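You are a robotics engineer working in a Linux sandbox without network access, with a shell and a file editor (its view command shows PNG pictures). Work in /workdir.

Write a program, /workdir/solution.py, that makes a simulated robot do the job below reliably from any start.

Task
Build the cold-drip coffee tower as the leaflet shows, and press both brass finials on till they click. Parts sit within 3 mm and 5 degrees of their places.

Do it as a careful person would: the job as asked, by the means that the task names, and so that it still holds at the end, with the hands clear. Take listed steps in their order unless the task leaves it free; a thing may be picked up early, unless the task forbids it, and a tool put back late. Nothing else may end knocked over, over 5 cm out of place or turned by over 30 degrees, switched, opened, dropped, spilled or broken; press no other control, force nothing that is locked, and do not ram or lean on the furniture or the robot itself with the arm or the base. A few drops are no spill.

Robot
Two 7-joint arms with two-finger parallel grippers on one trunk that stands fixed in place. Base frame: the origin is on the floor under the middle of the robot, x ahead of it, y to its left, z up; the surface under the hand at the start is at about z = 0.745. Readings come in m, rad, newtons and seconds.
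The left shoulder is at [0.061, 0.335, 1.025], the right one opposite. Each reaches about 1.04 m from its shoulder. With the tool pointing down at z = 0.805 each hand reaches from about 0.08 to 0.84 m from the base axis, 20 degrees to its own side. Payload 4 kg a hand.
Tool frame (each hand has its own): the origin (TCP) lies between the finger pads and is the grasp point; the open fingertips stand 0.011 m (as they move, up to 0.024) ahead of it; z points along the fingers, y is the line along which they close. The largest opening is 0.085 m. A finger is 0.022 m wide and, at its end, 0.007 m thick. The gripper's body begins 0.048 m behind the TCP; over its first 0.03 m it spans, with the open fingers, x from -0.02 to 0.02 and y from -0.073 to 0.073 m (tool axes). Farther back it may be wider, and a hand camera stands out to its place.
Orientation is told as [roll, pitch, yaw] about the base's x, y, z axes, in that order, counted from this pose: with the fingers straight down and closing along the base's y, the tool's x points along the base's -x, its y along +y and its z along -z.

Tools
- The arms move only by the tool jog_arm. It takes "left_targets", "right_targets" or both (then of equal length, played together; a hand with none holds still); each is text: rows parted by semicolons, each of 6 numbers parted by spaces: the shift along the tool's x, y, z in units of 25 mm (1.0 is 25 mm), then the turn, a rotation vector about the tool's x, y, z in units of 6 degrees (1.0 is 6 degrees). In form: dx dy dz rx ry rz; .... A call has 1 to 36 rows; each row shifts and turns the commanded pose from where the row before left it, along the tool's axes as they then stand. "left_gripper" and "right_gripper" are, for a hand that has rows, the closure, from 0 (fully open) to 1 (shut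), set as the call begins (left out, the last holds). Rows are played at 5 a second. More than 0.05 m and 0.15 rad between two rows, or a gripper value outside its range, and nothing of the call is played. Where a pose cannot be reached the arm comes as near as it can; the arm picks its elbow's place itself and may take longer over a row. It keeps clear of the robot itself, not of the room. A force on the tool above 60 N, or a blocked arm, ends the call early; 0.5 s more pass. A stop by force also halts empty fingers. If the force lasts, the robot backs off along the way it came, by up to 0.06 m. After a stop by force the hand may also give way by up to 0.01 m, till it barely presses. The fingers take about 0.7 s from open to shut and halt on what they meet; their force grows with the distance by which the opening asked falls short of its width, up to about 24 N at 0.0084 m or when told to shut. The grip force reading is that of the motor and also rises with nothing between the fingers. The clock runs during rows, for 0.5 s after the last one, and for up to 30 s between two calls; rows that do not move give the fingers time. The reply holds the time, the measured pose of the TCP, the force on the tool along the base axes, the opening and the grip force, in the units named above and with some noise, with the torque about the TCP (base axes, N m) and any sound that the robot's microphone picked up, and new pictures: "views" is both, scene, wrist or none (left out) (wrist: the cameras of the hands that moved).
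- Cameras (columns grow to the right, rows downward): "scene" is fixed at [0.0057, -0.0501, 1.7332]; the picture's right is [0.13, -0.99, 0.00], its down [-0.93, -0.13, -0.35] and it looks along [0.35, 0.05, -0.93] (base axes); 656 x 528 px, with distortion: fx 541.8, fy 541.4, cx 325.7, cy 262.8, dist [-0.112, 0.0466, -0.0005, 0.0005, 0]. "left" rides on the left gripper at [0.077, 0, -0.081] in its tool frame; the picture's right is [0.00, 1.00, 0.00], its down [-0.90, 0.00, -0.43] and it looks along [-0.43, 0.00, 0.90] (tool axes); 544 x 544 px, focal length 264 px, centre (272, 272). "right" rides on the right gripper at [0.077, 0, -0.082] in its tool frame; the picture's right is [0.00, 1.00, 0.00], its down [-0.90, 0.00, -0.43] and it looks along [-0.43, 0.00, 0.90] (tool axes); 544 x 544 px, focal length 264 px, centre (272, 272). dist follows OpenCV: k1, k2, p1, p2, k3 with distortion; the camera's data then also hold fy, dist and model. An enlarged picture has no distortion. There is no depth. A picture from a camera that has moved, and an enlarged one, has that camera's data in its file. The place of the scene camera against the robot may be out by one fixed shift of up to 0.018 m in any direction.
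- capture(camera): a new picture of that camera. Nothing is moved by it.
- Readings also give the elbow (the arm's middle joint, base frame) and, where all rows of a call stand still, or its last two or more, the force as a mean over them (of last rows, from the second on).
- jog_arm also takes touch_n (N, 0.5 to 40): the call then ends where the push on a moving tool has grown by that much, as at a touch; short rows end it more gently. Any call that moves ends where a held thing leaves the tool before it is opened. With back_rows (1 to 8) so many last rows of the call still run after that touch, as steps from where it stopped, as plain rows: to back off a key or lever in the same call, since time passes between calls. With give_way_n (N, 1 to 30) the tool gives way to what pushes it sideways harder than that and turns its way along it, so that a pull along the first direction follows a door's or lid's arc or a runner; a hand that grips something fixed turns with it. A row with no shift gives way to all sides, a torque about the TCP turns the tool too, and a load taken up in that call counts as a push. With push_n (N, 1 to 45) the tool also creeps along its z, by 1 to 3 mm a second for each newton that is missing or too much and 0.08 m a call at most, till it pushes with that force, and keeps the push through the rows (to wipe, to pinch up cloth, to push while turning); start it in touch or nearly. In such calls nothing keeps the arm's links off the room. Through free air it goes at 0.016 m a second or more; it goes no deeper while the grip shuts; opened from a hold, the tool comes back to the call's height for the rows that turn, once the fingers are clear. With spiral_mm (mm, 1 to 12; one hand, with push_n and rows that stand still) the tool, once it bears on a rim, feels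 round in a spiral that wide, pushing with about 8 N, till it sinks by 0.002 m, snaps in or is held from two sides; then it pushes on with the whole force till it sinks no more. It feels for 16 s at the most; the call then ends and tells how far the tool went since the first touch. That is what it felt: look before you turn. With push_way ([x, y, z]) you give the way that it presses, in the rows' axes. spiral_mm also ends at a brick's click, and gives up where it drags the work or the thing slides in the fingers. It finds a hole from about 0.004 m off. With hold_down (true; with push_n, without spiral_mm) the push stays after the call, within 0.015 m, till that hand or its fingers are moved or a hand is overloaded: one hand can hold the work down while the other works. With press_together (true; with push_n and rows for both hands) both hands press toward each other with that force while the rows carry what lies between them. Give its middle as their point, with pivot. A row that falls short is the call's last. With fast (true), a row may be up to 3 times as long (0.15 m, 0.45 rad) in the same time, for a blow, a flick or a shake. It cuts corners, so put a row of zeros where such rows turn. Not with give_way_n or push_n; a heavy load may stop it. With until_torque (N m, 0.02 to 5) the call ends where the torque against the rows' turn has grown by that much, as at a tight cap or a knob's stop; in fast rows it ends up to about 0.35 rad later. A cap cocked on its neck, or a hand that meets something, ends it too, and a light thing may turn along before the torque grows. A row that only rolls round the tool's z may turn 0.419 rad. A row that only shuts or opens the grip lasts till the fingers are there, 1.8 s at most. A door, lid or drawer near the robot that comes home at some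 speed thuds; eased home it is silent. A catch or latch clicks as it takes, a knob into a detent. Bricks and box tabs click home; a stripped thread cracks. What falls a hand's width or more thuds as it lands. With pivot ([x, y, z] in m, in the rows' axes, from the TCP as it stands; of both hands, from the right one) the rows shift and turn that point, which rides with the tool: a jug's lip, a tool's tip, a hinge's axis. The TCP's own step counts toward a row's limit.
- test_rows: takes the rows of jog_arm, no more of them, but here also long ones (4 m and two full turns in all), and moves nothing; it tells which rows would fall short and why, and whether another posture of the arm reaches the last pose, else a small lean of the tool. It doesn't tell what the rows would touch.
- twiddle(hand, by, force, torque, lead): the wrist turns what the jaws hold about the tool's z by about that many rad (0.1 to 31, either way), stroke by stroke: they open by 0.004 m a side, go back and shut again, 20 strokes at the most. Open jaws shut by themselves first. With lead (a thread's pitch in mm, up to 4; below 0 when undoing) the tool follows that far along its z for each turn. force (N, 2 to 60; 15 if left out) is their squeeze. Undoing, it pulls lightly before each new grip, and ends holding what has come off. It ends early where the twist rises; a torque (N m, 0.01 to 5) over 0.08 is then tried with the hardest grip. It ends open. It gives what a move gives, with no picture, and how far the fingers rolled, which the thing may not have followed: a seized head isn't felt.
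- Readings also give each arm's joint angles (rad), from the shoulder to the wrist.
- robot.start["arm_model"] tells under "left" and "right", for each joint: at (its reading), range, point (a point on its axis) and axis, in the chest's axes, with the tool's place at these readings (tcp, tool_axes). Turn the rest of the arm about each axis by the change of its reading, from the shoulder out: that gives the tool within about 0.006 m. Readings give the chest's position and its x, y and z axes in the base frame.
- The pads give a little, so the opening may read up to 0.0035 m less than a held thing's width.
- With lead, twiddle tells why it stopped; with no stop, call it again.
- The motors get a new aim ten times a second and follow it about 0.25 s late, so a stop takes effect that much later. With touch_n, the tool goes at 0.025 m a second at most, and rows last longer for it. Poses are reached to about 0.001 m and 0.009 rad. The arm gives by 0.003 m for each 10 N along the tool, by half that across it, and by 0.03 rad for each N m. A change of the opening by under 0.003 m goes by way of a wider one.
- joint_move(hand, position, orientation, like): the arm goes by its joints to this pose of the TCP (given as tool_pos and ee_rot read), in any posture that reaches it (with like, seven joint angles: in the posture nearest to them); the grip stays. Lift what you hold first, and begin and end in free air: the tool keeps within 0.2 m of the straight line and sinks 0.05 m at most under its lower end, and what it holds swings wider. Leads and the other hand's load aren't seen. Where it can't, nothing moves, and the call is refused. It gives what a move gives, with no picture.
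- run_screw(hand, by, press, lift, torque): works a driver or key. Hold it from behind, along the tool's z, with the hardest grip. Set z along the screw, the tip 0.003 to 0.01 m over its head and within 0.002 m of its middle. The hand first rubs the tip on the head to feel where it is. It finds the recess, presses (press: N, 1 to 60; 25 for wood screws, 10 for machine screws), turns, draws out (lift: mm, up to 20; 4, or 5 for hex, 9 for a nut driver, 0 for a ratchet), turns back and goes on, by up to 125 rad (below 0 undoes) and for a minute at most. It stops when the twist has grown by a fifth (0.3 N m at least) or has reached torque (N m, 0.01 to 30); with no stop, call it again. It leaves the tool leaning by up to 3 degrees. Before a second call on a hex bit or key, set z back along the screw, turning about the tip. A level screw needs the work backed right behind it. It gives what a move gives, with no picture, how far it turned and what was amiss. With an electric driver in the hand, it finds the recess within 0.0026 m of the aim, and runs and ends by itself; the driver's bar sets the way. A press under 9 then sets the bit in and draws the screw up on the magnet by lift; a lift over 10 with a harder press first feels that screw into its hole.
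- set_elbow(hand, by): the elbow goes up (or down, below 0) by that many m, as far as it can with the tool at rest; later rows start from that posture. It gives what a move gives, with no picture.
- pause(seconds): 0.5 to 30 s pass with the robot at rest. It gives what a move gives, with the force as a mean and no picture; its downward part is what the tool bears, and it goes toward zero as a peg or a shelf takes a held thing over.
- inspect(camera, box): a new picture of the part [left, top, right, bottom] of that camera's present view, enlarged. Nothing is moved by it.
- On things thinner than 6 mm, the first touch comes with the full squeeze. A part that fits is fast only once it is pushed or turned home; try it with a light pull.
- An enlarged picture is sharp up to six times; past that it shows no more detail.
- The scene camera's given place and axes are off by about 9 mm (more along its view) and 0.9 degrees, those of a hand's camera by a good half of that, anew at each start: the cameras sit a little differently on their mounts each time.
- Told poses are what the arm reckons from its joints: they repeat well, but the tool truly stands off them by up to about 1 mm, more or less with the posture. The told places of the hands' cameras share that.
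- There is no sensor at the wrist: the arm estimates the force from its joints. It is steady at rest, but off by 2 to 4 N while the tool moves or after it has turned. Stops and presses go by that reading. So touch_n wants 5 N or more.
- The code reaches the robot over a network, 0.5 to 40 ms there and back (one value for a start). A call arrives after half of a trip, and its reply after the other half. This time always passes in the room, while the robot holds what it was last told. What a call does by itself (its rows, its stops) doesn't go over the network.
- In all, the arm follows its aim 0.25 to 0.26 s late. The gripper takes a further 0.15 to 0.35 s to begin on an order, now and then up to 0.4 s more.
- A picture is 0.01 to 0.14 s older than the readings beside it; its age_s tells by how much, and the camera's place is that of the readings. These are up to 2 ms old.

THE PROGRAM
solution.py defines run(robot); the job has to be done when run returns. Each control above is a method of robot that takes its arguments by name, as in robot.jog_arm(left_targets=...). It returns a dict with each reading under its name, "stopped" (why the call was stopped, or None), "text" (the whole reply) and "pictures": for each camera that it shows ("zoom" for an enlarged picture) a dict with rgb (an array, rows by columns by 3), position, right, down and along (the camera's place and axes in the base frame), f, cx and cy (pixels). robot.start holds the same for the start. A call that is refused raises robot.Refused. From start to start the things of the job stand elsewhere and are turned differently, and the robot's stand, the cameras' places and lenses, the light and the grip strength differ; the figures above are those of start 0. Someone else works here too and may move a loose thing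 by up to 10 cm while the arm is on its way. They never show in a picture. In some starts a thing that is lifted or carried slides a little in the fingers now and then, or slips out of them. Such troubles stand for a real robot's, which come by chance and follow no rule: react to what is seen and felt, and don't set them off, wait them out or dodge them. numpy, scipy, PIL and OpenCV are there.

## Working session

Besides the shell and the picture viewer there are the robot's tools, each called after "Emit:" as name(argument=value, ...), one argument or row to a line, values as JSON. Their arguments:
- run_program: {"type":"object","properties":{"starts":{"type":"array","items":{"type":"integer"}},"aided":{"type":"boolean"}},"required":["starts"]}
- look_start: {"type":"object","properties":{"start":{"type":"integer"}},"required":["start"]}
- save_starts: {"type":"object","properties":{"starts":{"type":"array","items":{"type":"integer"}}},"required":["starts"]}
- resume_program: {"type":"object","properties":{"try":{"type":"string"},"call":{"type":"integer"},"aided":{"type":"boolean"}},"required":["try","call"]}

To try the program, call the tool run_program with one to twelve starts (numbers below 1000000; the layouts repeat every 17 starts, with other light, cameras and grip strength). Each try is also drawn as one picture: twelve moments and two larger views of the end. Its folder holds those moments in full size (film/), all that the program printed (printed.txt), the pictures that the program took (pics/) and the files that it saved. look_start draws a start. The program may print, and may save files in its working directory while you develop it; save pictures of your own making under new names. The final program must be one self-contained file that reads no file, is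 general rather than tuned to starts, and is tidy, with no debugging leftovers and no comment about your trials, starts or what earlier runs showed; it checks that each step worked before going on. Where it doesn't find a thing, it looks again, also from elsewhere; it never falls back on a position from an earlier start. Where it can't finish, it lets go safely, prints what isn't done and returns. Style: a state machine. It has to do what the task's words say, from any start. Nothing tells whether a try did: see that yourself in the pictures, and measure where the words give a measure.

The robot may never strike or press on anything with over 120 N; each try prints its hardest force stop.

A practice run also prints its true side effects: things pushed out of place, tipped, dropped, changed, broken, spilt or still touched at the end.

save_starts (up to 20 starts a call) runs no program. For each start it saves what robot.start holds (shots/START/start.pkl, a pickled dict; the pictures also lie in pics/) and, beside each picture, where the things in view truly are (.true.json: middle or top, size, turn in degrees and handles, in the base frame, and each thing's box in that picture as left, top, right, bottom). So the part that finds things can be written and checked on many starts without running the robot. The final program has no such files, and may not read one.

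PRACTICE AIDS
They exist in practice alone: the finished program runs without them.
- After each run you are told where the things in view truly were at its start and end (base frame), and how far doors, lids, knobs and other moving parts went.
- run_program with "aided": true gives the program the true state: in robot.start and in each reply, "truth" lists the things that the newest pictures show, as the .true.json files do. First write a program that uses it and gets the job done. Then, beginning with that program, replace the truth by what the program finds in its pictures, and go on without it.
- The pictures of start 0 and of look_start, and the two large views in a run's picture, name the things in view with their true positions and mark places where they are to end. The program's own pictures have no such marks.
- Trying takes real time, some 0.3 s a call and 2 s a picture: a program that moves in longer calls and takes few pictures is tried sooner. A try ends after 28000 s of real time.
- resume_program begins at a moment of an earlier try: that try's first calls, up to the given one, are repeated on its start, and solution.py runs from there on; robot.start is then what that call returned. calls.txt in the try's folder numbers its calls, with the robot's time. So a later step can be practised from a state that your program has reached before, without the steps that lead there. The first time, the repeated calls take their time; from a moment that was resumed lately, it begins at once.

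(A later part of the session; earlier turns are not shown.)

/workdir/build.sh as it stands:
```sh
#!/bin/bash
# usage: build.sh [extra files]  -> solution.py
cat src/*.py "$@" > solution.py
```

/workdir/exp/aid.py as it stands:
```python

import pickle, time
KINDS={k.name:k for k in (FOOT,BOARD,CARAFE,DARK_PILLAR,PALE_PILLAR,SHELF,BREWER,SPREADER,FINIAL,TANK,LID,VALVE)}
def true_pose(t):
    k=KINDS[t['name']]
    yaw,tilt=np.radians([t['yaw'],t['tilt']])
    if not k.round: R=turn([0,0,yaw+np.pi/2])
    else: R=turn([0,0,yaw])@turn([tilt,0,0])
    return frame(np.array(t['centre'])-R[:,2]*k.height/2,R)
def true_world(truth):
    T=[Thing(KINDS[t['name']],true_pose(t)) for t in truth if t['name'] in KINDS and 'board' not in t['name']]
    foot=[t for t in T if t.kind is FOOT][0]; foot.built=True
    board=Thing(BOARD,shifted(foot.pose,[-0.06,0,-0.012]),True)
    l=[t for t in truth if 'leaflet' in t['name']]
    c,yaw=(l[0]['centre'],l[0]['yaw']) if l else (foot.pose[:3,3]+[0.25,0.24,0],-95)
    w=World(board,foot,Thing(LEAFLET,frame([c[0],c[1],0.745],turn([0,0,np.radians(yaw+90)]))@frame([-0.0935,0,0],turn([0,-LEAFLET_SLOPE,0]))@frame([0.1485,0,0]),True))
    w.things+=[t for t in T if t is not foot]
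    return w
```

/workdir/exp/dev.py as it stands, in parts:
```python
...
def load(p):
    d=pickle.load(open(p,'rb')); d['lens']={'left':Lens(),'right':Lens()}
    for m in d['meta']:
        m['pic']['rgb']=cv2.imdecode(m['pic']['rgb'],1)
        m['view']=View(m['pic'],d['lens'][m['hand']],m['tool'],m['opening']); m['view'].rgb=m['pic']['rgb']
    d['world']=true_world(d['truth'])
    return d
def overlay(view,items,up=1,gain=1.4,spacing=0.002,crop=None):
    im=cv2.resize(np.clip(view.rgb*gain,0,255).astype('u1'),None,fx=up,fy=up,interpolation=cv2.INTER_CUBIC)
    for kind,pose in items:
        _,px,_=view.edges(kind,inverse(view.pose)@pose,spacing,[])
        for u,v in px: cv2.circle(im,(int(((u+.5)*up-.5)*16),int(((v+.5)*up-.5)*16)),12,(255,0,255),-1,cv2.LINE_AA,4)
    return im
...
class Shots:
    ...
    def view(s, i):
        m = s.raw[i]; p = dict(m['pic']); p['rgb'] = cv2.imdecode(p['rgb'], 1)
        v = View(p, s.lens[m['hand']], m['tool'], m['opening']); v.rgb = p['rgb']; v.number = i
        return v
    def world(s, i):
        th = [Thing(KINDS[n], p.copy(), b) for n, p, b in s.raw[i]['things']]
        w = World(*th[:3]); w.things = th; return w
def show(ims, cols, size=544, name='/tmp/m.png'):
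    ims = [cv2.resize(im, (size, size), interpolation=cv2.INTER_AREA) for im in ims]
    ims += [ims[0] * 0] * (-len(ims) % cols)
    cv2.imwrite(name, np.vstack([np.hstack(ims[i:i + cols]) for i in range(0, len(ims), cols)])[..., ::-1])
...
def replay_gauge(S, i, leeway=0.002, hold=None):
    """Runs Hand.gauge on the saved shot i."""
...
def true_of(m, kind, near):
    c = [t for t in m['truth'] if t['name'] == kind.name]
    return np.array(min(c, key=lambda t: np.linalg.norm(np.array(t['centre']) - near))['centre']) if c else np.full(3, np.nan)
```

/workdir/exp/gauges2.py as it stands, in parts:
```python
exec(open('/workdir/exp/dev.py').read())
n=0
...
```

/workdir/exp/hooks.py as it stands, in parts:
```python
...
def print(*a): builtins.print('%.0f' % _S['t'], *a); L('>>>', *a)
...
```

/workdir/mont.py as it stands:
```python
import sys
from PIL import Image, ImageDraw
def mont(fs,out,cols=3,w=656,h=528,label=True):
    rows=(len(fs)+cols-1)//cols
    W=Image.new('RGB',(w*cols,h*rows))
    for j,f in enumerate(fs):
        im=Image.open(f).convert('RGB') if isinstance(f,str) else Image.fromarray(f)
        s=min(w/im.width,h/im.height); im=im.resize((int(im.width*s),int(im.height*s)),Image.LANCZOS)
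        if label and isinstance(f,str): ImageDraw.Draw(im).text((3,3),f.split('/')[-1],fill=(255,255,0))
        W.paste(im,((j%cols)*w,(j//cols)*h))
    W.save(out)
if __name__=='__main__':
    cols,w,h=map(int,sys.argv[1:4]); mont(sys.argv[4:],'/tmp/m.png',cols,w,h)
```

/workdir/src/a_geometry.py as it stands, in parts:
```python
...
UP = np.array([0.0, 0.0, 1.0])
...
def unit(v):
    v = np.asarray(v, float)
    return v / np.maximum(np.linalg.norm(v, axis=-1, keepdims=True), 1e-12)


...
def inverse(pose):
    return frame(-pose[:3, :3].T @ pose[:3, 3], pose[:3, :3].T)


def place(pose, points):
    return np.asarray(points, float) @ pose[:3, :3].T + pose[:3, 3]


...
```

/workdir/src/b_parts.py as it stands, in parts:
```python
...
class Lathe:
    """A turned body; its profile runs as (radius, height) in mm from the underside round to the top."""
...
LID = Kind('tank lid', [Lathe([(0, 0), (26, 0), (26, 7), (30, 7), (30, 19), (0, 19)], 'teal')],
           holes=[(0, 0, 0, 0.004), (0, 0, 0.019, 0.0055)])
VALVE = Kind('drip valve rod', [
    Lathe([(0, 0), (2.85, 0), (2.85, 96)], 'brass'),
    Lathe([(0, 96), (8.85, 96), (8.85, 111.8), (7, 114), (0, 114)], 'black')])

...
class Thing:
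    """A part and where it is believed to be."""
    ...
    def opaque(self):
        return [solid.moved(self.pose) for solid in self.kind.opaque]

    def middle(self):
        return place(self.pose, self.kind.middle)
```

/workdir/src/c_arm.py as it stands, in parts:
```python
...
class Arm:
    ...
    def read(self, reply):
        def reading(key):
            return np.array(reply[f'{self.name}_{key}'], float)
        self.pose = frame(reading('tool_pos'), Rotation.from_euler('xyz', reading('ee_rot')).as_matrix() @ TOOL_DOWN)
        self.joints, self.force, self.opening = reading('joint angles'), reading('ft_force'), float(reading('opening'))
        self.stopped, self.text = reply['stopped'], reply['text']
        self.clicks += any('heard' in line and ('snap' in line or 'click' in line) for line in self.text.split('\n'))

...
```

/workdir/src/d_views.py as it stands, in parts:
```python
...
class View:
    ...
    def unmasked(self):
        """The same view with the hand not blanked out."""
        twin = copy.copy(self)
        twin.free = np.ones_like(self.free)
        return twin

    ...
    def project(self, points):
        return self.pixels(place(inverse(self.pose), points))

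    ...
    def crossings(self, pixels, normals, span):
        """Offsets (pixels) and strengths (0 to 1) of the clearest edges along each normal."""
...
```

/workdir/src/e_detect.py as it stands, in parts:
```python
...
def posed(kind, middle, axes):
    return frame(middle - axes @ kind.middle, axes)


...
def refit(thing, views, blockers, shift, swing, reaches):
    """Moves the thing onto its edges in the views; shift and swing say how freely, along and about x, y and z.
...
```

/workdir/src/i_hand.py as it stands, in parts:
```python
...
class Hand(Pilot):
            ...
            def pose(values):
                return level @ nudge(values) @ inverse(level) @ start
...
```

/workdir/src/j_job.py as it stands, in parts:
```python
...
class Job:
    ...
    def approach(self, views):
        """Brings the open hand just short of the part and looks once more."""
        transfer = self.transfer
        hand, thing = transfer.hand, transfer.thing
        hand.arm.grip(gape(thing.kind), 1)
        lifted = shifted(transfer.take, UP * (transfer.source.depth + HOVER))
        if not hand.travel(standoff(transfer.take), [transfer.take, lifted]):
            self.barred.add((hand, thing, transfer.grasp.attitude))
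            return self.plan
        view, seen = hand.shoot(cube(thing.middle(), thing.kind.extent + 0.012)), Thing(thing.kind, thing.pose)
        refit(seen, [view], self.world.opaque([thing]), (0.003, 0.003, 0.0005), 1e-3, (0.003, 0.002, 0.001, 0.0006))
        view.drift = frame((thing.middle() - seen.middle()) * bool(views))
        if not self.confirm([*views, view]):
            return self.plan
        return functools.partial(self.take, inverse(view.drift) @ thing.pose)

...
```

View /tmp/m.png

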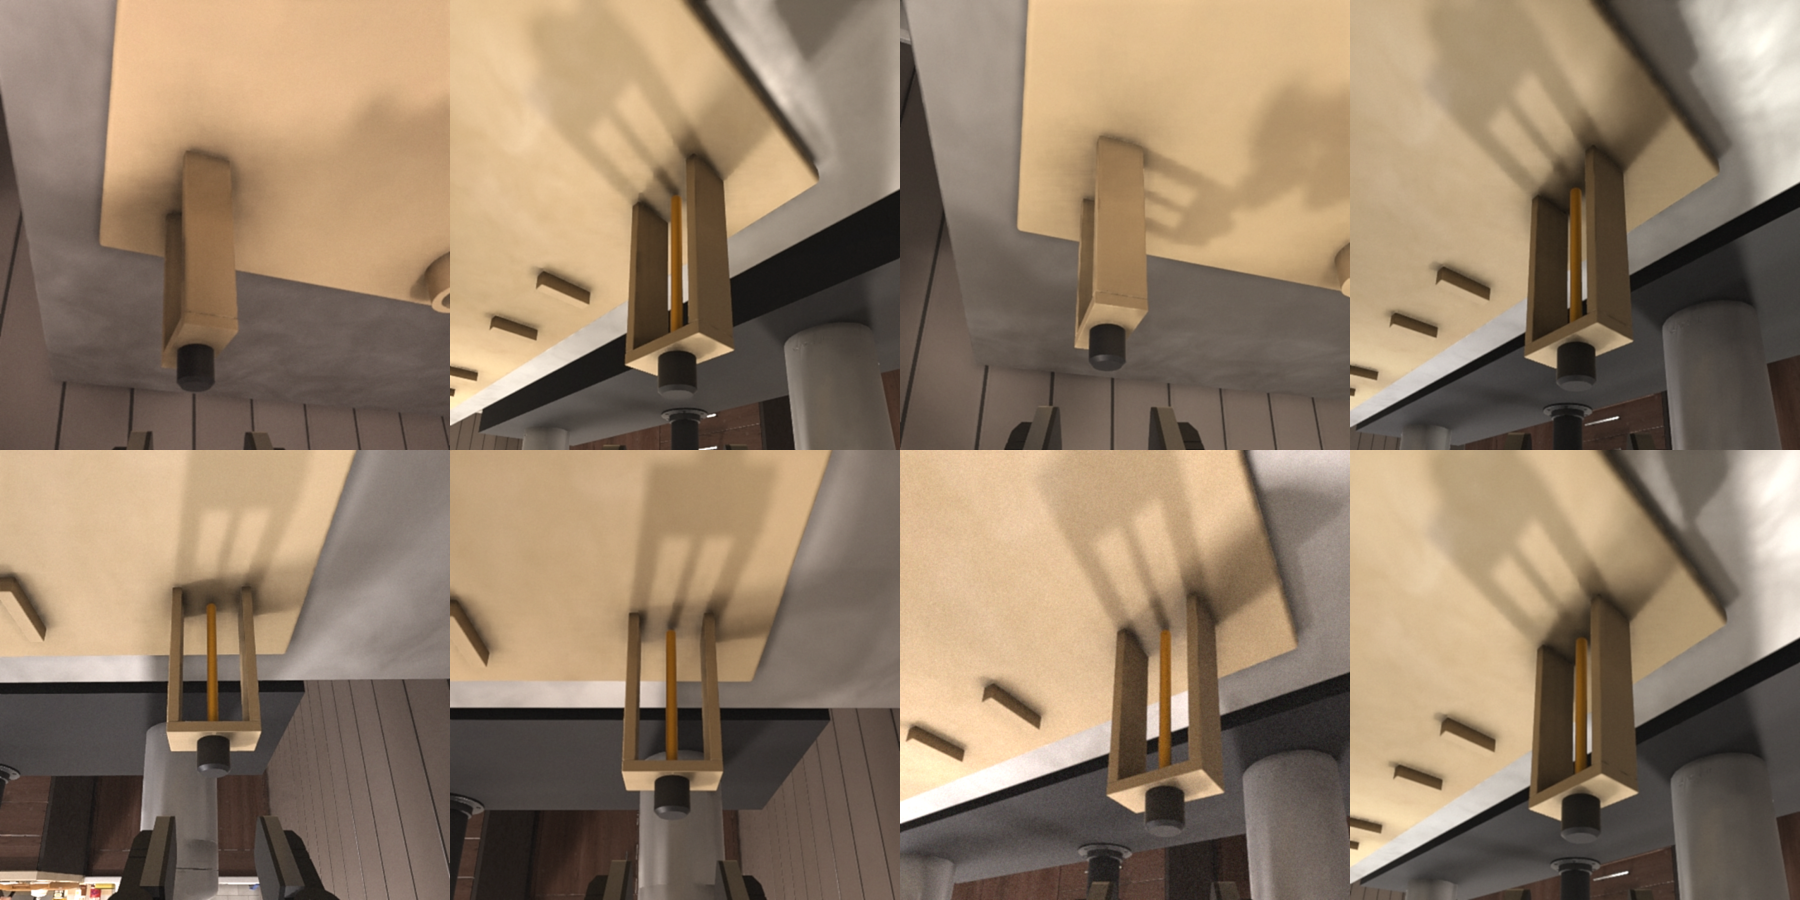

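```bash
cd /workdir && cat > /tmp/a.py <<'E'
exec(open('/workdir/exp/dev.py').read())
ims=[]
for run in ('021_start25','021_start27','020_start22','020_start20'):
    S=Shots(run)
    i=[i for i,m in enumerate(S.raw) if m['state']=='seat' and S.world(i).things[m['load']].kind is VALVE][0]
    r,h,v,b=replay_gauge(S,i,0.002); m=S.raw[i]
    lid=[x for x in b if x.kind is LID][0]
    c=true_of(m,VALVE,lid.middle())-true_of(m,LID,lid.middle())+lid.middle()
    p=posed(VALVE,c,np.eye(3)); vv=v.unmasked()
    im=overlay(vv,[(VALVE,p)],up=6,gain=2,spacing=0.001)
    for pt in (p[:3,3],p[:3,3]+UP*0.096):
        c=vv.project(pt).astype(int); print(c)
        ims.append(cv2.copyMakeBorder(im,400,400,400,400,cv2.BORDER_CONSTANT)[400+(c[1]-50)*6:400+(c[1]+50)*6,400+(c[0]-50)*6:400+(c[0]+50)*6])
show(ims[::2]+ims[1::2],4,size=480)
E
python3 /tmp/a.py
```

```text
[302 212]
[304 492]
[304 212]
[302 483]
[265 204]
[269 483]
[270 239]
[271 490]
```

View /tmp/m.png

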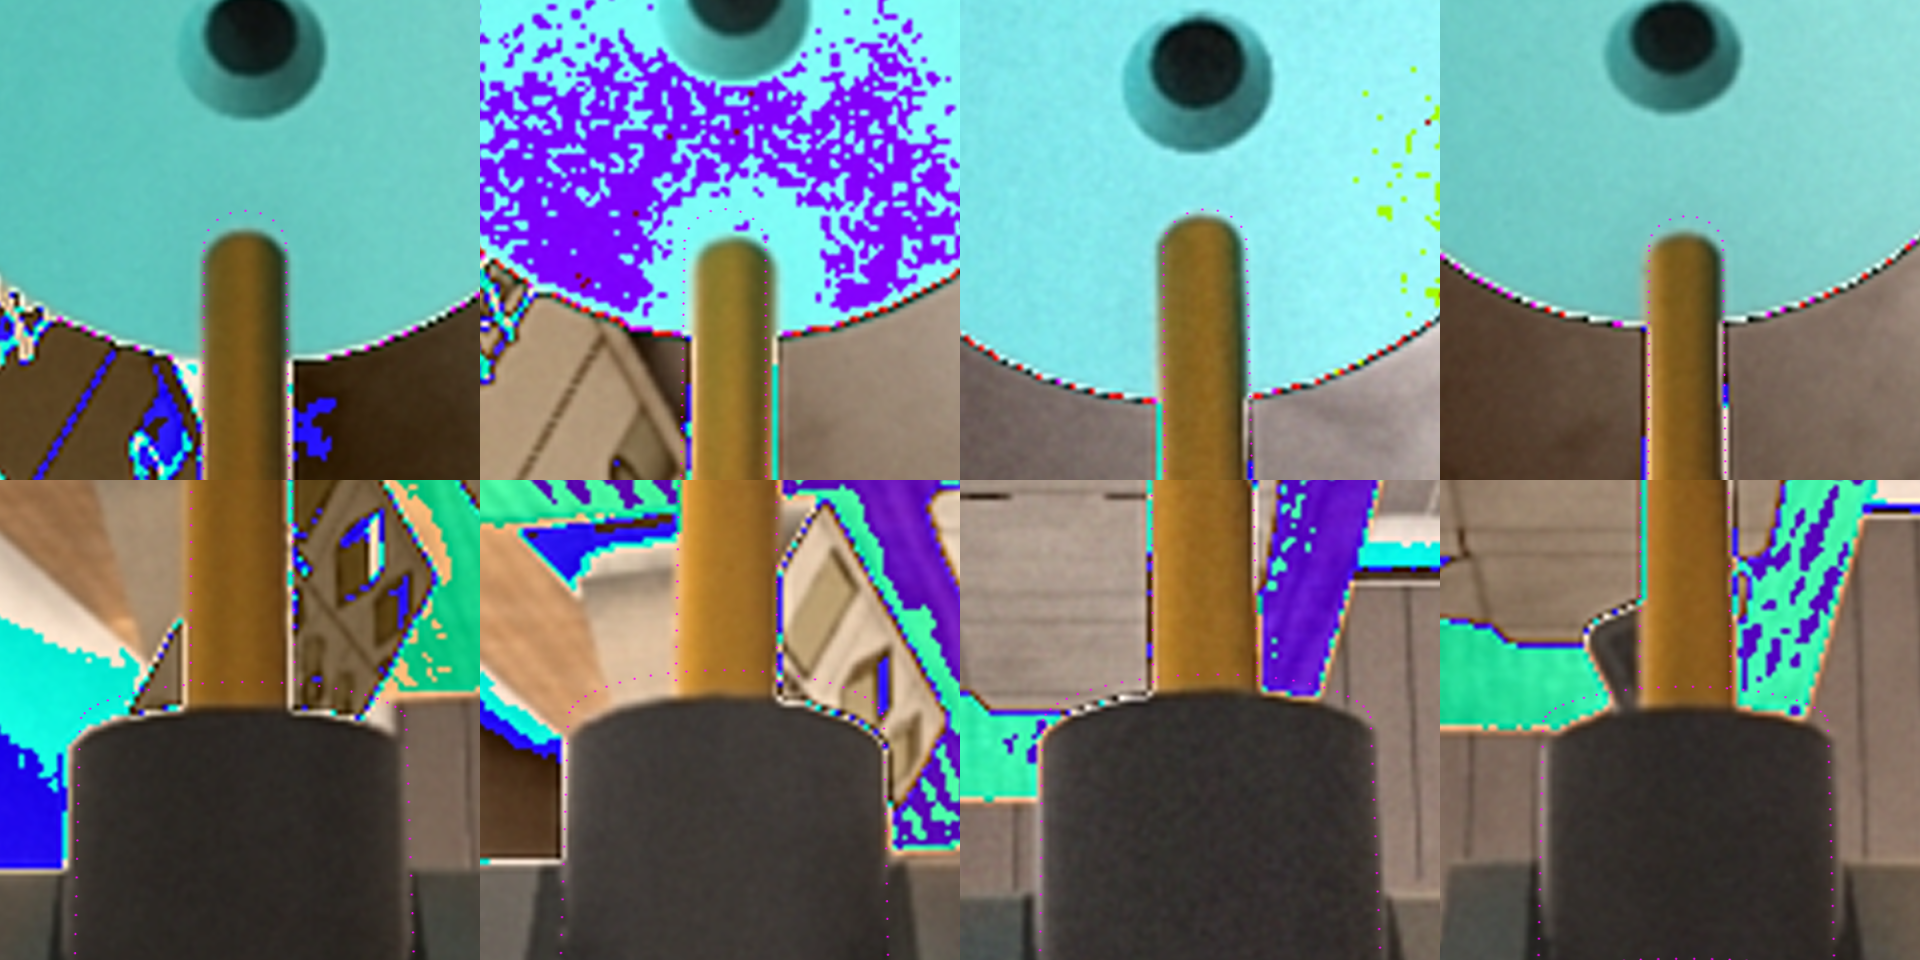

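```bash
cd /workdir && cat > /tmp/a.py <<'E'
exec(open('/workdir/exp/dev.py').read())
from scipy.optimize import least_squares
data=[]
for run in ('021_start28','021_start25','021_start27','021_start81','020_start22','020_start20','020_start19','017_start24','017_start50','016_start48','015_start21','014_start17'):
    S=Shots(run)
    idx=[i for i,m in enumerate(S.raw) if m['state']=='seat' and S.world(i).things[m['load']].kind is VALVE][:2]
    for i in idx:
        r,h,v,b=replay_gauge(S,i,0.002); m=S.raw[i]
        lid=[x for x in b if x.kind is LID][0]
        c=true_of(m,VALVE,lid.middle())-true_of(m,LID,lid.middle())+lid.middle()
        tilt=[x for x in m['truth'] if 'rod' in x['name']][0]['tilt']
        p=posed(VALVE,c,np.eye(3)); vv=v.unmasked(); hd=unit(m['tool'][:3,2]*(1,1,0)); side=np.cross(UP,hd)
        out=[]
        # lateral centring
        def cross(pt,d,span):
            px=vv.project(pt); n=vv.project(pt+d*1e-3)-px; sc=np.linalg.norm(n)
            o,s=vv.crossings(px[None],unit(n)[None],span); return o[0,0]/sc
        w=[];mid=[]
        for z,rad in ((0.008,0.00285),(0.05,0.00285),(0.09,0.00285),(0.102,0.00885)):
            a=cross(p[:3,3]+UP*z+side*rad,side,6); b_=cross(p[:3,3]+UP*z-side*rad,-side,6); w.append(rad*1000+(a+b_)/2); mid.append((a-b_)/2e3)
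        tip=cross(p[:3,3]-hd*0.00285+side*mid[0],UP,14); head=np.mean([cross(p[:3,3]+UP*0.096-hd*0.00885*np.cos(a)+side*(mid[2]+0.00885*np.sin(a)),UP,12) for a in (-0.1,0,0.1)])
        print(run,tilt,'radii',np.round(w,2),'tip up %.1f head up %.1f'%(tip,head)); data.append([tilt,*w,tip,head])
d=np.array(data); print(np.median(d,0),np.median(d[d[:,0]==0],0))
E
python3 /tmp/a.py
```

```text
021_start28 1 radii [2.61 2.62 2.69 8.8 ] tip up 2.8 head up 1.8
021_start28 2 radii [2.57 2.58 2.64 8.67] tip up 1.4 head up 2.3
021_start25 0 radii [2.65 2.64 2.71 8.81] tip up 2.3 head up 1.4
021_start25 0 radii [2.68 2.68 2.7  8.79] tip up -1.8 head up 1.1
021_start27 0 radii [2.56 2.63 2.7  8.85] tip up 3.1 head up 1.5
021_start27 0 radii [2.7  2.65 2.67 8.86] tip up -3.3 head up -0.0
021_start81 0 radii [2.63 2.72 2.7  8.73] tip up 1.9 head up 1.1
021_start81 1 radii [2.68 2.7  2.73 8.71] tip up -0.9 head up 1.1
020_start22 0 radii [2.72 2.78 2.84 8.82] tip up 1.0 head up 0.9
020_start22 1 radii [2.8  2.71 2.81 8.8 ] tip up -3.3 head up -0.1
020_start20 0 radii [2.58 2.7  3.04 8.67] tip up 2.2 head up 1.3
020_start20 1 radii [2.68 2.72 2.74 8.68] tip up -1.6 head up 1.1
020_start19 2 radii [2.56 2.61 2.74 8.85] tip up 4.5 head up 0.1
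020_start19 1 radii [2.65 2.61 2.72 8.86] tip up -0.7 head up 0.2
017_start24 1 radii [2.58 2.64 2.65 8.68] tip up 1.9 head up 1.2
017_start24 0 radii [2.72 2.64 2.67 8.69] tip up -1.1 head up 0.8
017_start50 2 radii [2.6  2.81 3.   9.1 ] tip up 3.7 head up -0.7
017_start50 1 radii [2.7  2.71 2.79 8.85] tip up -2.2 head up -0.6
016_start48 0 radii [2.61 2.63 2.64 8.58] tip up 2.1 head up 1.4
016_start48 1 radii [2.62 2.59 2.61 8.65] tip up -1.3 head up 1.1
015_start21 0 radii [3.05 3.57 2.85 9.14] tip up -15.9 head up -2.6
015_start21 1 radii [2.94 3.   2.37 8.31] tip up 6.4 head up 4.1
014_start17 1 radii [2.71 2.83 3.02 9.5 ] tip up 1.9 head up 0.9
014_start17 1 radii [2.74 2.78 2.86 8.61] tip up -3.5 head up 0.6
[1.   2.66 2.69 2.72 8.79 1.24 1.08] [0.   2.66 2.67 2.7  8.8  1.46 1.08]
```

```bash
cd /workdir && python3 - <<'E'
p='src/b_parts.py'; s=open(p).read()
old='''    Lathe([(0, 0), (2.85, 0), (2.85, 96)], 'brass'),
    Lathe([(0, 96), (8.85, 96), (8.85, 111.8), (7, 114), (0, 114)], 'black')])'''
new='''    Lathe([(0, 0), (1, 0), (2.7, 2), (2.7, 97)], 'brass'),
    Lathe([(0, 97), (8.8, 97), (8.8, 111.8), (7, 114), (0, 114)], 'black')])'''
assert old in s; s=s.replace(old,new); open(p,'w').write(s)
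E
cat > /tmp/a.py <<'E'
exec(open('/workdir/exp/dev.py').read())
ims=[]
for run in ('021_start28','021_start25','021_start27','021_start81','020_start22','020_start20','020_start19','017_start24','017_start50','016_start48','014_start17'):
    S=Shots(run)
    idx=[i for i,m in enumerate(S.raw) if m['state']=='seat' and S.world(i).things[m['load']].kind is VALVE][:2]
    i=idx[0]-1; m=S.raw[i]; W=S.world(i); t=W.things[m['target']]; v=S.view(i); hd=unit(m['tool'][:3,2]*(1,1,0))
    seen=Thing(VALVE,t.pose); refit(seen, [v], W.opaque([t]), (0.003, 0.003, 0.0005), 1e-3, (0.003, 0.002, 0.001, 0.0006))
    print(run,'approach err ahead %.1f'%(1000*hd@(seen.middle()-true_of(m,VALVE,seen.middle()))),'z %.1f'%(1000*(seen.middle()-true_of(m,VALVE,seen.middle()))[2]),end=' ')
    ims.append(overlay(v.unmasked(),[(VALVE,posed(VALVE,true_of(m,VALVE,seen.middle()),np.eye(3)))],up=5,gain=1.8,spacing=0.001)); c=v.project(seen.pose[:3,3]+UP*0.105).astype(int); ims[-1]=ims[-1][(c[1]-50)*5:(c[1]+50)*5,(c[0]-50)*5:(c[0]+50)*5]
    i=idx[0]
    m=S.raw[i]; hd=unit(m['tool'][:3,2]*(1,1,0)); t=[x for x in m['truth'] if 'rod' in x['name']][0]
    p0=m['tool']@m['hold']; r,h,v,b=replay_gauge(S,i,0.002); lid=[x for x in b if x.kind is LID][0]
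    lidseen=place(inverse(v.drift),lid.middle())
    print('prior err %.1f fit err rel lid %.1f'%(1000*hd@(place(p0,VALVE.middle)-t['centre']),1000*hd@(h.load.middle()-t['centre']-lidseen+true_of(m,LID,lidseen))),'tilt fit %.1f true'%np.degrees(hd@h.load.pose[:3,2]),t['tilt'])
show(ims[:8],4,size=450)
E
python3 /tmp/a.py
```

```text
021_start28 approach err ahead 4.0 z 1.1 prior err 4.9 fit err rel lid 2.7 tilt fit 1.5 true 1
021_start25 approach err ahead 2.2 z 0.3 prior err 5.6 fit err rel lid 3.0 tilt fit 1.9 true 0
021_start27 approach err ahead 0.6 z -0.2 prior err 2.4 fit err rel lid 1.2 tilt fit 0.3 true 0
021_start81 approach err ahead 1.7 z 0.9 prior err 4.1 fit err rel lid 1.6 tilt fit 1.1 true 0
020_start22 approach err ahead 2.6 z 0.4 prior err 5.4 fit err rel lid 0.9 tilt fit 1.3 true 0
020_start20 approach err ahead 2.4 z 0.6 prior err 4.2 fit err rel lid 1.4 tilt fit 1.1 true 0
020_start19 approach err ahead 2.8 z 0.8 prior err 1.5 fit err rel lid 1.7 tilt fit -1.0 true 2
017_start24 approach err ahead 1.0 z 1.3 prior err 3.1 fit err rel lid 1.3 tilt fit 1.1 true 1
017_start50 approach err ahead 1.1 z 1.0 prior err 2.2 fit err rel lid 2.9 tilt fit -0.6 true 2
016_start48 approach err ahead 1.4 z 0.5 prior err 4.0 fit err rel lid 2.1 tilt fit 1.5 true 0
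014_start17 approach err ahead 1.5 z 1.1 prior err 6.5 fit err rel lid 1.0 tilt fit 0.8 true 1
```

View /tmp/m.png

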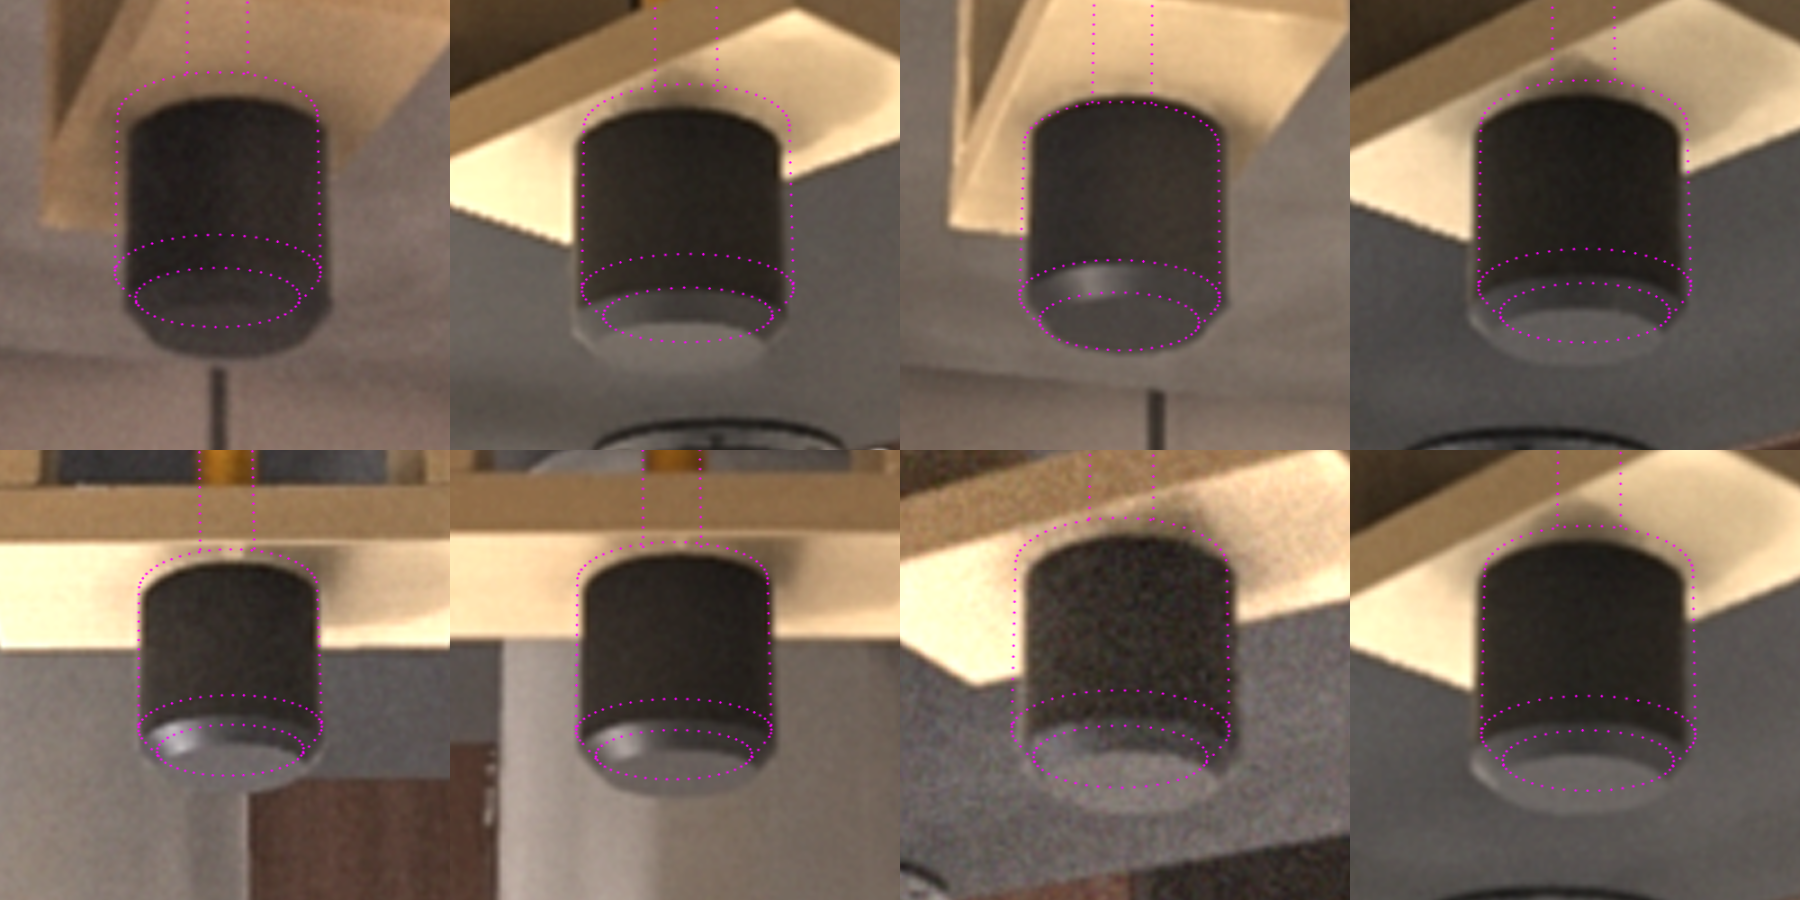

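```bash
cd /workdir && sed -i 's/refit(seen, \[view\], self.world.opaque(\[thing\]), (0.003, 0.003, 0.0005), 1e-3/refit(seen, [view], self.world.opaque([thing]), (0.002, 0.002, 0.0012), 1e-3/' src/j_job.py && grep -n "refit(seen" src/j_job.py && ./build.sh exp/hooks.py && python3 -c "import ast;ast.parse(open('solution.py').read())"
```

```text
267:        refit(seen, [view], self.world.opaque([thing]), (0.002, 0.002, 0.0012), 1e-3, (0.003, 0.002, 0.001, 0.0006))
```

Emit:
run_program(
  starts=[23,29,32,43,67,64],
  aided=true,
)

```text
start 23: the program ran to its end; ended at 1307 s after 737 calls; force stops 0; side effects: none; picture: runs/022_start23/film.png
truly, at the start (base frame, m): carafe middle [0.439, 0.306, 0.795], turned -56.0 degrees; long dark pillar middle [0.54, 0.145, 0.832], turned -90.0 degrees; short pale pillar middle [0.54, -0.235, 0.82], turned -90.0 degrees; tower shelf middle [0.335, 0.05, 0.774], turned -90.0 degrees; long dark pillar middle [0.54, 0.085, 0.832], turned -90.0 degrees; short pale pillar middle [0.54, -0.295, 0.82], turned -90.0 degrees; tower shelf middle [0.335, -0.2, 0.774], turned -90.0 degrees; short brew cylinder middle [0.418, 0.164, 0.794], turned -153.0 degrees; drip spreader middle [0.351, 0.249, 0.77], turned -69.0 degrees; tall water tank middle [0.423, -0.354, 0.816], turned -70.0 degrees; tank lid middle [0.346, -0.458, 0.754], turned 6.0 degrees; drip valve rod middle [0.335, -0.365, 0.816], turned -90.0 degrees; brass finial middle [0.463, -0.449, 0.757], turned 177.0 degrees; brass finial middle [0.599, -0.452, 0.757], turned 150.0 degrees; drip tower leaflet middle [0.753, 0.16, 0.878], turned -76.0 degrees; slate foot middle [0.495, -0.075, 0.775], turned -90.0 degrees
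truly, at the end (base frame, m): carafe middle [0.496, -0.075, 0.827], turned 48.0 degrees; long dark pillar middle [0.495, -0.15, 0.852], turned -120.0 degrees; short pale pillar middle [0.495, -0.149, 0.975], turned -105.0 degrees; tower shelf middle [0.495, -0.075, 0.907], turned -90.0 degrees; long dark pillar middle [0.495, 0.0, 0.852], turned 120.0 degrees; short pale pillar middle [0.495, 0.0, 0.975], turned 153.0 degrees; tower shelf middle [0.495, -0.074, 1.017], turned 90.0 degrees; short brew cylinder middle [0.496, -0.075, 0.925], turned -137.0 degrees; drip spreader middle [0.496, -0.076, 0.968], turned 5.0 degrees; tall water tank middle [0.496, -0.073, 1.057], turned 129.0 degrees; tank lid middle [0.496, -0.073, 1.119], turned 21.0 degrees; drip valve rod middle [0.496, -0.072, 1.09], turned -150.0 degrees; brass finial middle [0.495, -0.149, 1.035], turned 15.0 degrees; brass finial middle [0.495, 0.0, 1.035], turned 15.0 degrees
440 Setback: the drip spreader slipped out of the fingers
578 Setback: the left arm was stopped on its way: stopped in row 6 (left hand): the held thing left the tool; the commanded pose is now the measured one
1307 The tower is built and both finials clicked.

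start 29: the program ran to its end; ended at 814 s after 460 calls; force stops 0; side effects: none; picture: runs/022_start29/film.png
truly, at the start (base frame, m): carafe middle [0.424, 0.46, 0.795], turned 70.0 degrees; long dark pillar middle [0.54, 0.295, 0.832], turned -90.0 degrees; short pale pillar middle [0.54, -0.085, 0.82], turned -90.0 degrees; tower shelf middle [0.335, 0.2, 0.774], turned -90.0 degrees; long dark pillar middle [0.54, 0.235, 0.832], turned -90.0 degrees; short pale pillar middle [0.54, -0.145, 0.82], turned -90.0 degrees; tower shelf middle [0.335, -0.05, 0.774], turned -90.0 degrees; short brew cylinder middle [0.338, 0.391, 0.794], turned 13.0 degrees; drip spreader middle [0.561, 0.356, 0.77], turned -73.0 degrees; tall water tank middle [0.627, -0.076, 0.804], turned 87.0 degrees; tank lid middle [0.447, -0.244, 0.766], turned -55.0 degrees; drip valve rod middle [0.335, -0.215, 0.816], turned -90.0 degrees; brass finial middle [0.585, -0.303, 0.757], turned 11.0 degrees; brass finial middle [0.409, -0.323, 0.757], turned 17.0 degrees; slate foot middle [0.495, 0.075, 0.775], turned -90.0 degrees; beige parts board middle [0.435, 0.075, 0.8], turned -90.0 degrees
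truly, at the end (base frame, m): carafe middle [0.496, 0.075, 0.827], turned 175.0 degrees; long dark pillar middle [0.495, 0.0, 0.852], turned 45.0 degrees; short pale pillar middle [0.495, 0.0, 0.975], turned -60.0 degrees; tower shelf middle [0.496, 0.075, 1.017], turned 90.0 degrees; long dark pillar middle [0.495, 0.15, 0.852], turned 153.0 degrees; short pale pillar middle [0.495, 0.15, 0.975], turned -122.0 degrees; tower shelf middle [0.495, 0.075, 0.907], turned -90.0 degrees; short brew cylinder middle [0.495, 0.075, 0.925], turned 39.0 degrees; drip spreader middle [0.495, 0.074, 0.968], turned 77.0 degrees; tall water tank middle [0.627, -0.076, 0.804], turned 87.0 degrees; tank lid middle [0.447, -0.244, 0.766], turned -55.0 degrees; drip valve rod middle [0.335, -0.215, 0.816], turned -90.0 degrees; brass finial middle [0.495, 0.15, 1.035], turned 130.0 degrees; brass finial middle [0.409, -0.323, 0.757], turned 17.0 degrees; drip tower leaflet middle [0.758, 0.338, 0.878], turned -99.0 degrees
250 Not found: brass finial
814 Not done: brass finial, tall water tank, tank lid, drip valve rod

start 32: the program ran to its end; ended at 1984 s after 1088 calls; force stops 0; side effects: none; picture: runs/022_start32/film.png
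truly, at the start (base frame, m): carafe middle [0.376, 0.22, 0.807], turned 152.0 degrees; long dark pillar middle [0.59, 0.145, 0.832], turned -90.0 degrees; short pale pillar middle [0.59, -0.235, 0.82], turned -90.0 degrees; tower shelf middle [0.385, 0.05, 0.774], turned -90.0 degrees; long dark pillar middle [0.59, 0.085, 0.832], turned -90.0 degrees; short pale pillar middle [0.59, -0.295, 0.82], turned -90.0 degrees; tower shelf middle [0.385, -0.2, 0.774], turned -90.0 degrees; short brew cylinder middle [0.607, 0.23, 0.794], turned -121.0 degrees; drip spreader middle [0.47, 0.121, 0.77], turned 10.0 degrees; tall water tank middle [0.525, -0.47, 0.804], turned -174.0 degrees; tank lid middle [0.466, -0.358, 0.766], turned 89.0 degrees; drip valve rod middle [0.385, -0.365, 0.816], turned -90.0 degrees; brass finial middle [0.676, -0.225, 0.757], turned -159.0 degrees; brass finial middle [0.394, -0.404, 0.769], turned 143.0 degrees; beige parts board middle [0.485, -0.075, 0.8], turned -90.0 degrees; slate foot middle [0.545, -0.075, 0.775], turned -90.0 degrees
truly, at the end (base frame, m): carafe middle [0.55, -0.056, 0.827], turned 0.0 degrees; long dark pillar middle [0.548, -0.131, 0.853], turned -104.0 degrees; short pale pillar middle [0.541, -0.107, 0.999], turned -109.0 degrees; tower shelf middle [0.547, -0.044, 0.92], turned 87.0 degrees; long dark pillar middle [0.55, 0.025, 0.853], turned 162.0 degrees; short pale pillar middle [0.552, 0.039, 0.976], turned 144.0 degrees; tower shelf middle [0.546, -0.027, 1.029], turned 85.0 degrees; short brew cylinder middle [0.546, -0.041, 0.938], turned -111.0 degrees; drip spreader middle [0.545, -0.033, 0.98], turned -87.0 degrees; tall water tank middle [0.525, -0.47, 0.804], turned -174.0 degrees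; tank lid middle [0.467, -0.337, 0.766], turned 88.0 degrees; drip valve rod middle [0.387, -0.343, 0.816], turned -84.0 degrees; brass finial middle [0.553, 0.049, 1.036], turned -176.0 degrees; brass finial middle [0.569, -0.323, 0.77], turned -74.0 degrees
1073 Setback: the brass finial is no longer where it was
1102 The brass finial is not in its place.
1102 The carafe is not in its place.
1277 Setback: the brass finial is no longer where it was
1750 The tower shelf is not in its place.
1750 The short pale pillar is not in its place.
1750 The short pale pillar is not in its place.
1750 The drip spreader is not in its place.
1750 The short brew cylinder is not in its place.
1750 The tower shelf is not in its place.
1750 The long dark pillar is not in its place.
1750 The long dark pillar is not in its place.
1948 Not found: carafe, long dark pillar, long dark pillar, tower shelf, short pale pillar, short pale pillar, tower shelf, brass finial, brass finial, drip valve rod
1984 Not done: carafe, long dark pillar, long dark pillar, tower shelf, short brew cylinder, drip spreader, short pale pillar, short pale pillar, tower shelf, brass finial, brass finial, tall water tank, tank lid, drip valve rod

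start 43: the program ran to its end; ended at 1099 s after 586 calls; force stops 0; side effects: none; picture: runs/022_start43/film.png
truly, at the start (base frame, m): carafe middle [0.437, 0.078, 0.807], turned 8.0 degrees; long dark pillar middle [0.54, 0.145, 0.832], turned -90.0 degrees; short pale pillar middle [0.54, -0.235, 0.82], turned -90.0 degrees; tower shelf middle [0.335, 0.05, 0.774], turned -90.0 degrees; long dark pillar middle [0.54, 0.085, 0.832], turned -90.0 degrees; short pale pillar middle [0.54, -0.295, 0.82], turned -90.0 degrees; tower shelf middle [0.335, -0.2, 0.774], turned -90.0 degrees; short brew cylinder middle [0.522, 0.291, 0.782], turned -108.0 degrees; drip spreader middle [0.335, 0.231, 0.77], turned 77.0 degrees; tall water tank middle [0.677, -0.439, 0.774], turned 67.0 degrees; tank lid middle [0.468, -0.411, 0.766], turned 77.0 degrees; drip valve rod middle [0.335, -0.365, 0.816], turned -90.0 degrees; brass finial middle [0.266, -0.26, 0.756], turned 92.0 degrees; brass finial middle [0.457, -0.216, 0.769], turned 73.0 degrees; slate foot middle [0.495, -0.075, 0.775], turned -90.0 degrees; beige parts board middle [0.435, -0.075, 0.8], turned -90.0 degrees
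truly, at the end (base frame, m): carafe middle [0.496, -0.074, 0.827], turned 143.0 degrees; long dark pillar middle [0.495, -0.15, 0.852], turned -48.0 degrees; short pale pillar middle [0.495, -0.15, 0.975], turned -116.0 degrees; tower shelf middle [0.495, -0.075, 0.907], turned -90.0 degrees; long dark pillar middle [0.495, 0.0, 0.852], turned 133.0 degrees; short pale pillar middle [0.495, -0.001, 0.975], turned 168.0 degrees; tower shelf middle [0.495, -0.076, 1.017], turned 90.0 degrees; short brew cylinder middle [0.495, -0.076, 0.925], turned -124.0 degrees; drip spreader middle [0.495, -0.077, 0.968], turned 122.0 degrees; tall water tank middle [0.495, -0.076, 1.057], turned 72.0 degrees; tank lid middle [0.495, -0.076, 1.119], turned 91.0 degrees; drip valve rod middle [0.495, -0.077, 1.09], turned -150.0 degrees; brass finial middle [0.495, -0.15, 1.035], turned -11.0 degrees; brass finial middle [0.495, -0.001, 1.035], turned 73.0 degrees
1099 The tower is built and both finials clicked.

start 67: the program ran to its end; ended at 1113 s after 603 calls; force stops 0; side effects: none; picture: runs/022_start67/film.png
truly, at the start (base frame, m): carafe middle [0.28, 0.324, 0.807], turned -154.0 degrees; long dark pillar middle [0.49, 0.245, 0.832], turned -90.0 degrees; short pale pillar middle [0.49, -0.135, 0.82], turned -90.0 degrees; tower shelf middle [0.285, 0.15, 0.774], turned -90.0 degrees; long dark pillar middle [0.49, 0.185, 0.832], turned -90.0 degrees; short pale pillar middle [0.49, -0.195, 0.82], turned -90.0 degrees; tower shelf middle [0.285, -0.1, 0.774], turned -90.0 degrees; short brew cylinder middle [0.423, 0.44, 0.77], turned -1.0 degrees; drip spreader middle [0.503, 0.363, 0.77], turned 102.0 degrees; tall water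 tank middle [0.38, -0.453, 0.775], turned 5.0 degrees; tank lid middle [0.306, -0.344, 0.761], turned -56.0 degrees; drip valve rod middle [0.285, -0.265, 0.816], turned -90.0 degrees; brass finial middle [0.213, -0.208, 0.756], turned -95.0 degrees; brass finial middle [0.353, -0.091, 0.769], turned 174.0 degrees; slate foot middle [0.445, 0.025, 0.775], turned -90.0 degrees; beige parts board middle [0.385, 0.025, 0.8], turned -90.0 degrees
truly, at the end (base frame, m): carafe middle [0.445, 0.026, 0.827], turned -22.0 degrees; long dark pillar middle [0.445, -0.05, 0.852], turned 1.0 degrees; short pale pillar middle [0.445, -0.05, 0.975], turned -105.0 degrees; tower shelf middle [0.445, 0.025, 0.907], turned -90.0 degrees; long dark pillar middle [0.445, 0.1, 0.852], turned 90.0 degrees; short pale pillar middle [0.445, 0.1, 0.975], turned -89.0 degrees; tower shelf middle [0.446, 0.025, 1.017], turned -90.0 degrees; short brew cylinder middle [0.446, 0.024, 0.925], turned 176.0 degrees; drip spreader middle [0.446, 0.024, 0.968], turned 147.0 degrees; tall water tank middle [0.446, 0.025, 1.057], turned 161.0 degrees; tank lid middle [0.446, 0.025, 1.119], turned 134.0 degrees; drip valve rod middle [0.447, 0.026, 1.09], turned -147.0 degrees; brass finial middle [0.445, -0.05, 1.035], turned -160.0 degrees; brass finial middle [0.445, 0.1, 1.035], turned 84.0 degrees; drip tower leaflet middle [0.689, 0.242, 0.878], turned -95.0 degrees
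1112 The tower is built and both finials clicked.

start 64: the program ran to its end; ended at 1229 s after 628 calls; force stops 0; side effects: none; picture: runs/022_start64/film.png
truly, at the start (base frame, m): carafe middle [0.319, 0.202, 0.807], turned -99.0 degrees; long dark pillar middle [0.49, 0.145, 0.832], turned -90.0 degrees; short pale pillar middle [0.49, -0.235, 0.82], turned -90.0 degrees; tower shelf middle [0.285, 0.05, 0.774], turned -90.0 degrees; long dark pillar middle [0.49, 0.085, 0.832], turned -90.0 degrees; short pale pillar middle [0.49, -0.295, 0.82], turned -90.0 degrees; tower shelf middle [0.285, -0.2, 0.774], turned -90.0 degrees; short brew cylinder middle [0.364, 0.301, 0.782], turned -176.0 degrees; drip spreader middle [0.434, 0.075, 0.77], turned -169.0 degrees; tall water tank middle [0.384, -0.3, 0.816], turned -113.0 degrees; tank lid middle [0.395, -0.439, 0.762], turned 44.0 degrees; drip valve rod middle [0.285, -0.365, 0.816], turned -90.0 degrees; brass finial middle [0.571, -0.147, 0.757], turned -65.0 degrees; brass finial middle [0.552, -0.34, 0.757], turned -98.0 degrees; slate foot middle [0.445, -0.075, 0.775], turned -90.0 degrees; drip tower leaflet middle [0.699, 0.09, 0.878], turned -83.0 degrees
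truly, at the end (base frame, m): carafe middle [0.446, -0.075, 0.827], turned -39.0 degrees; long dark pillar middle [0.445, -0.15, 0.852], turned -105.0 degrees; short pale pillar middle [0.445, -0.149, 0.975], turned -120.0 degrees; tower shelf middle [0.446, -0.075, 0.907], turned -90.0 degrees; long dark pillar middle [0.445, 0.0, 0.852], turned 123.0 degrees; short pale pillar middle [0.446, 0.0, 0.975], turned 136.0 degrees; tower shelf middle [0.446, -0.074, 1.017], turned -90.0 degrees; short brew cylinder middle [0.446, -0.074, 0.925], turned -26.0 degrees; drip spreader middle [0.446, -0.074, 0.968], turned -49.0 degrees; tall water tank middle [0.446, -0.074, 1.057], turned -113.0 degrees; tank lid middle [0.446, -0.073, 1.119], turned -158.0 degrees; drip valve rod middle [0.445, -0.073, 1.09], turned -135.0 degrees; brass finial middle [0.445, -0.149, 1.035], turned -74.0 degrees; brass finial middle [0.446, 0.0, 1.035], turned -8.0 degrees
1230 The tower is built and both finials clicked.
```

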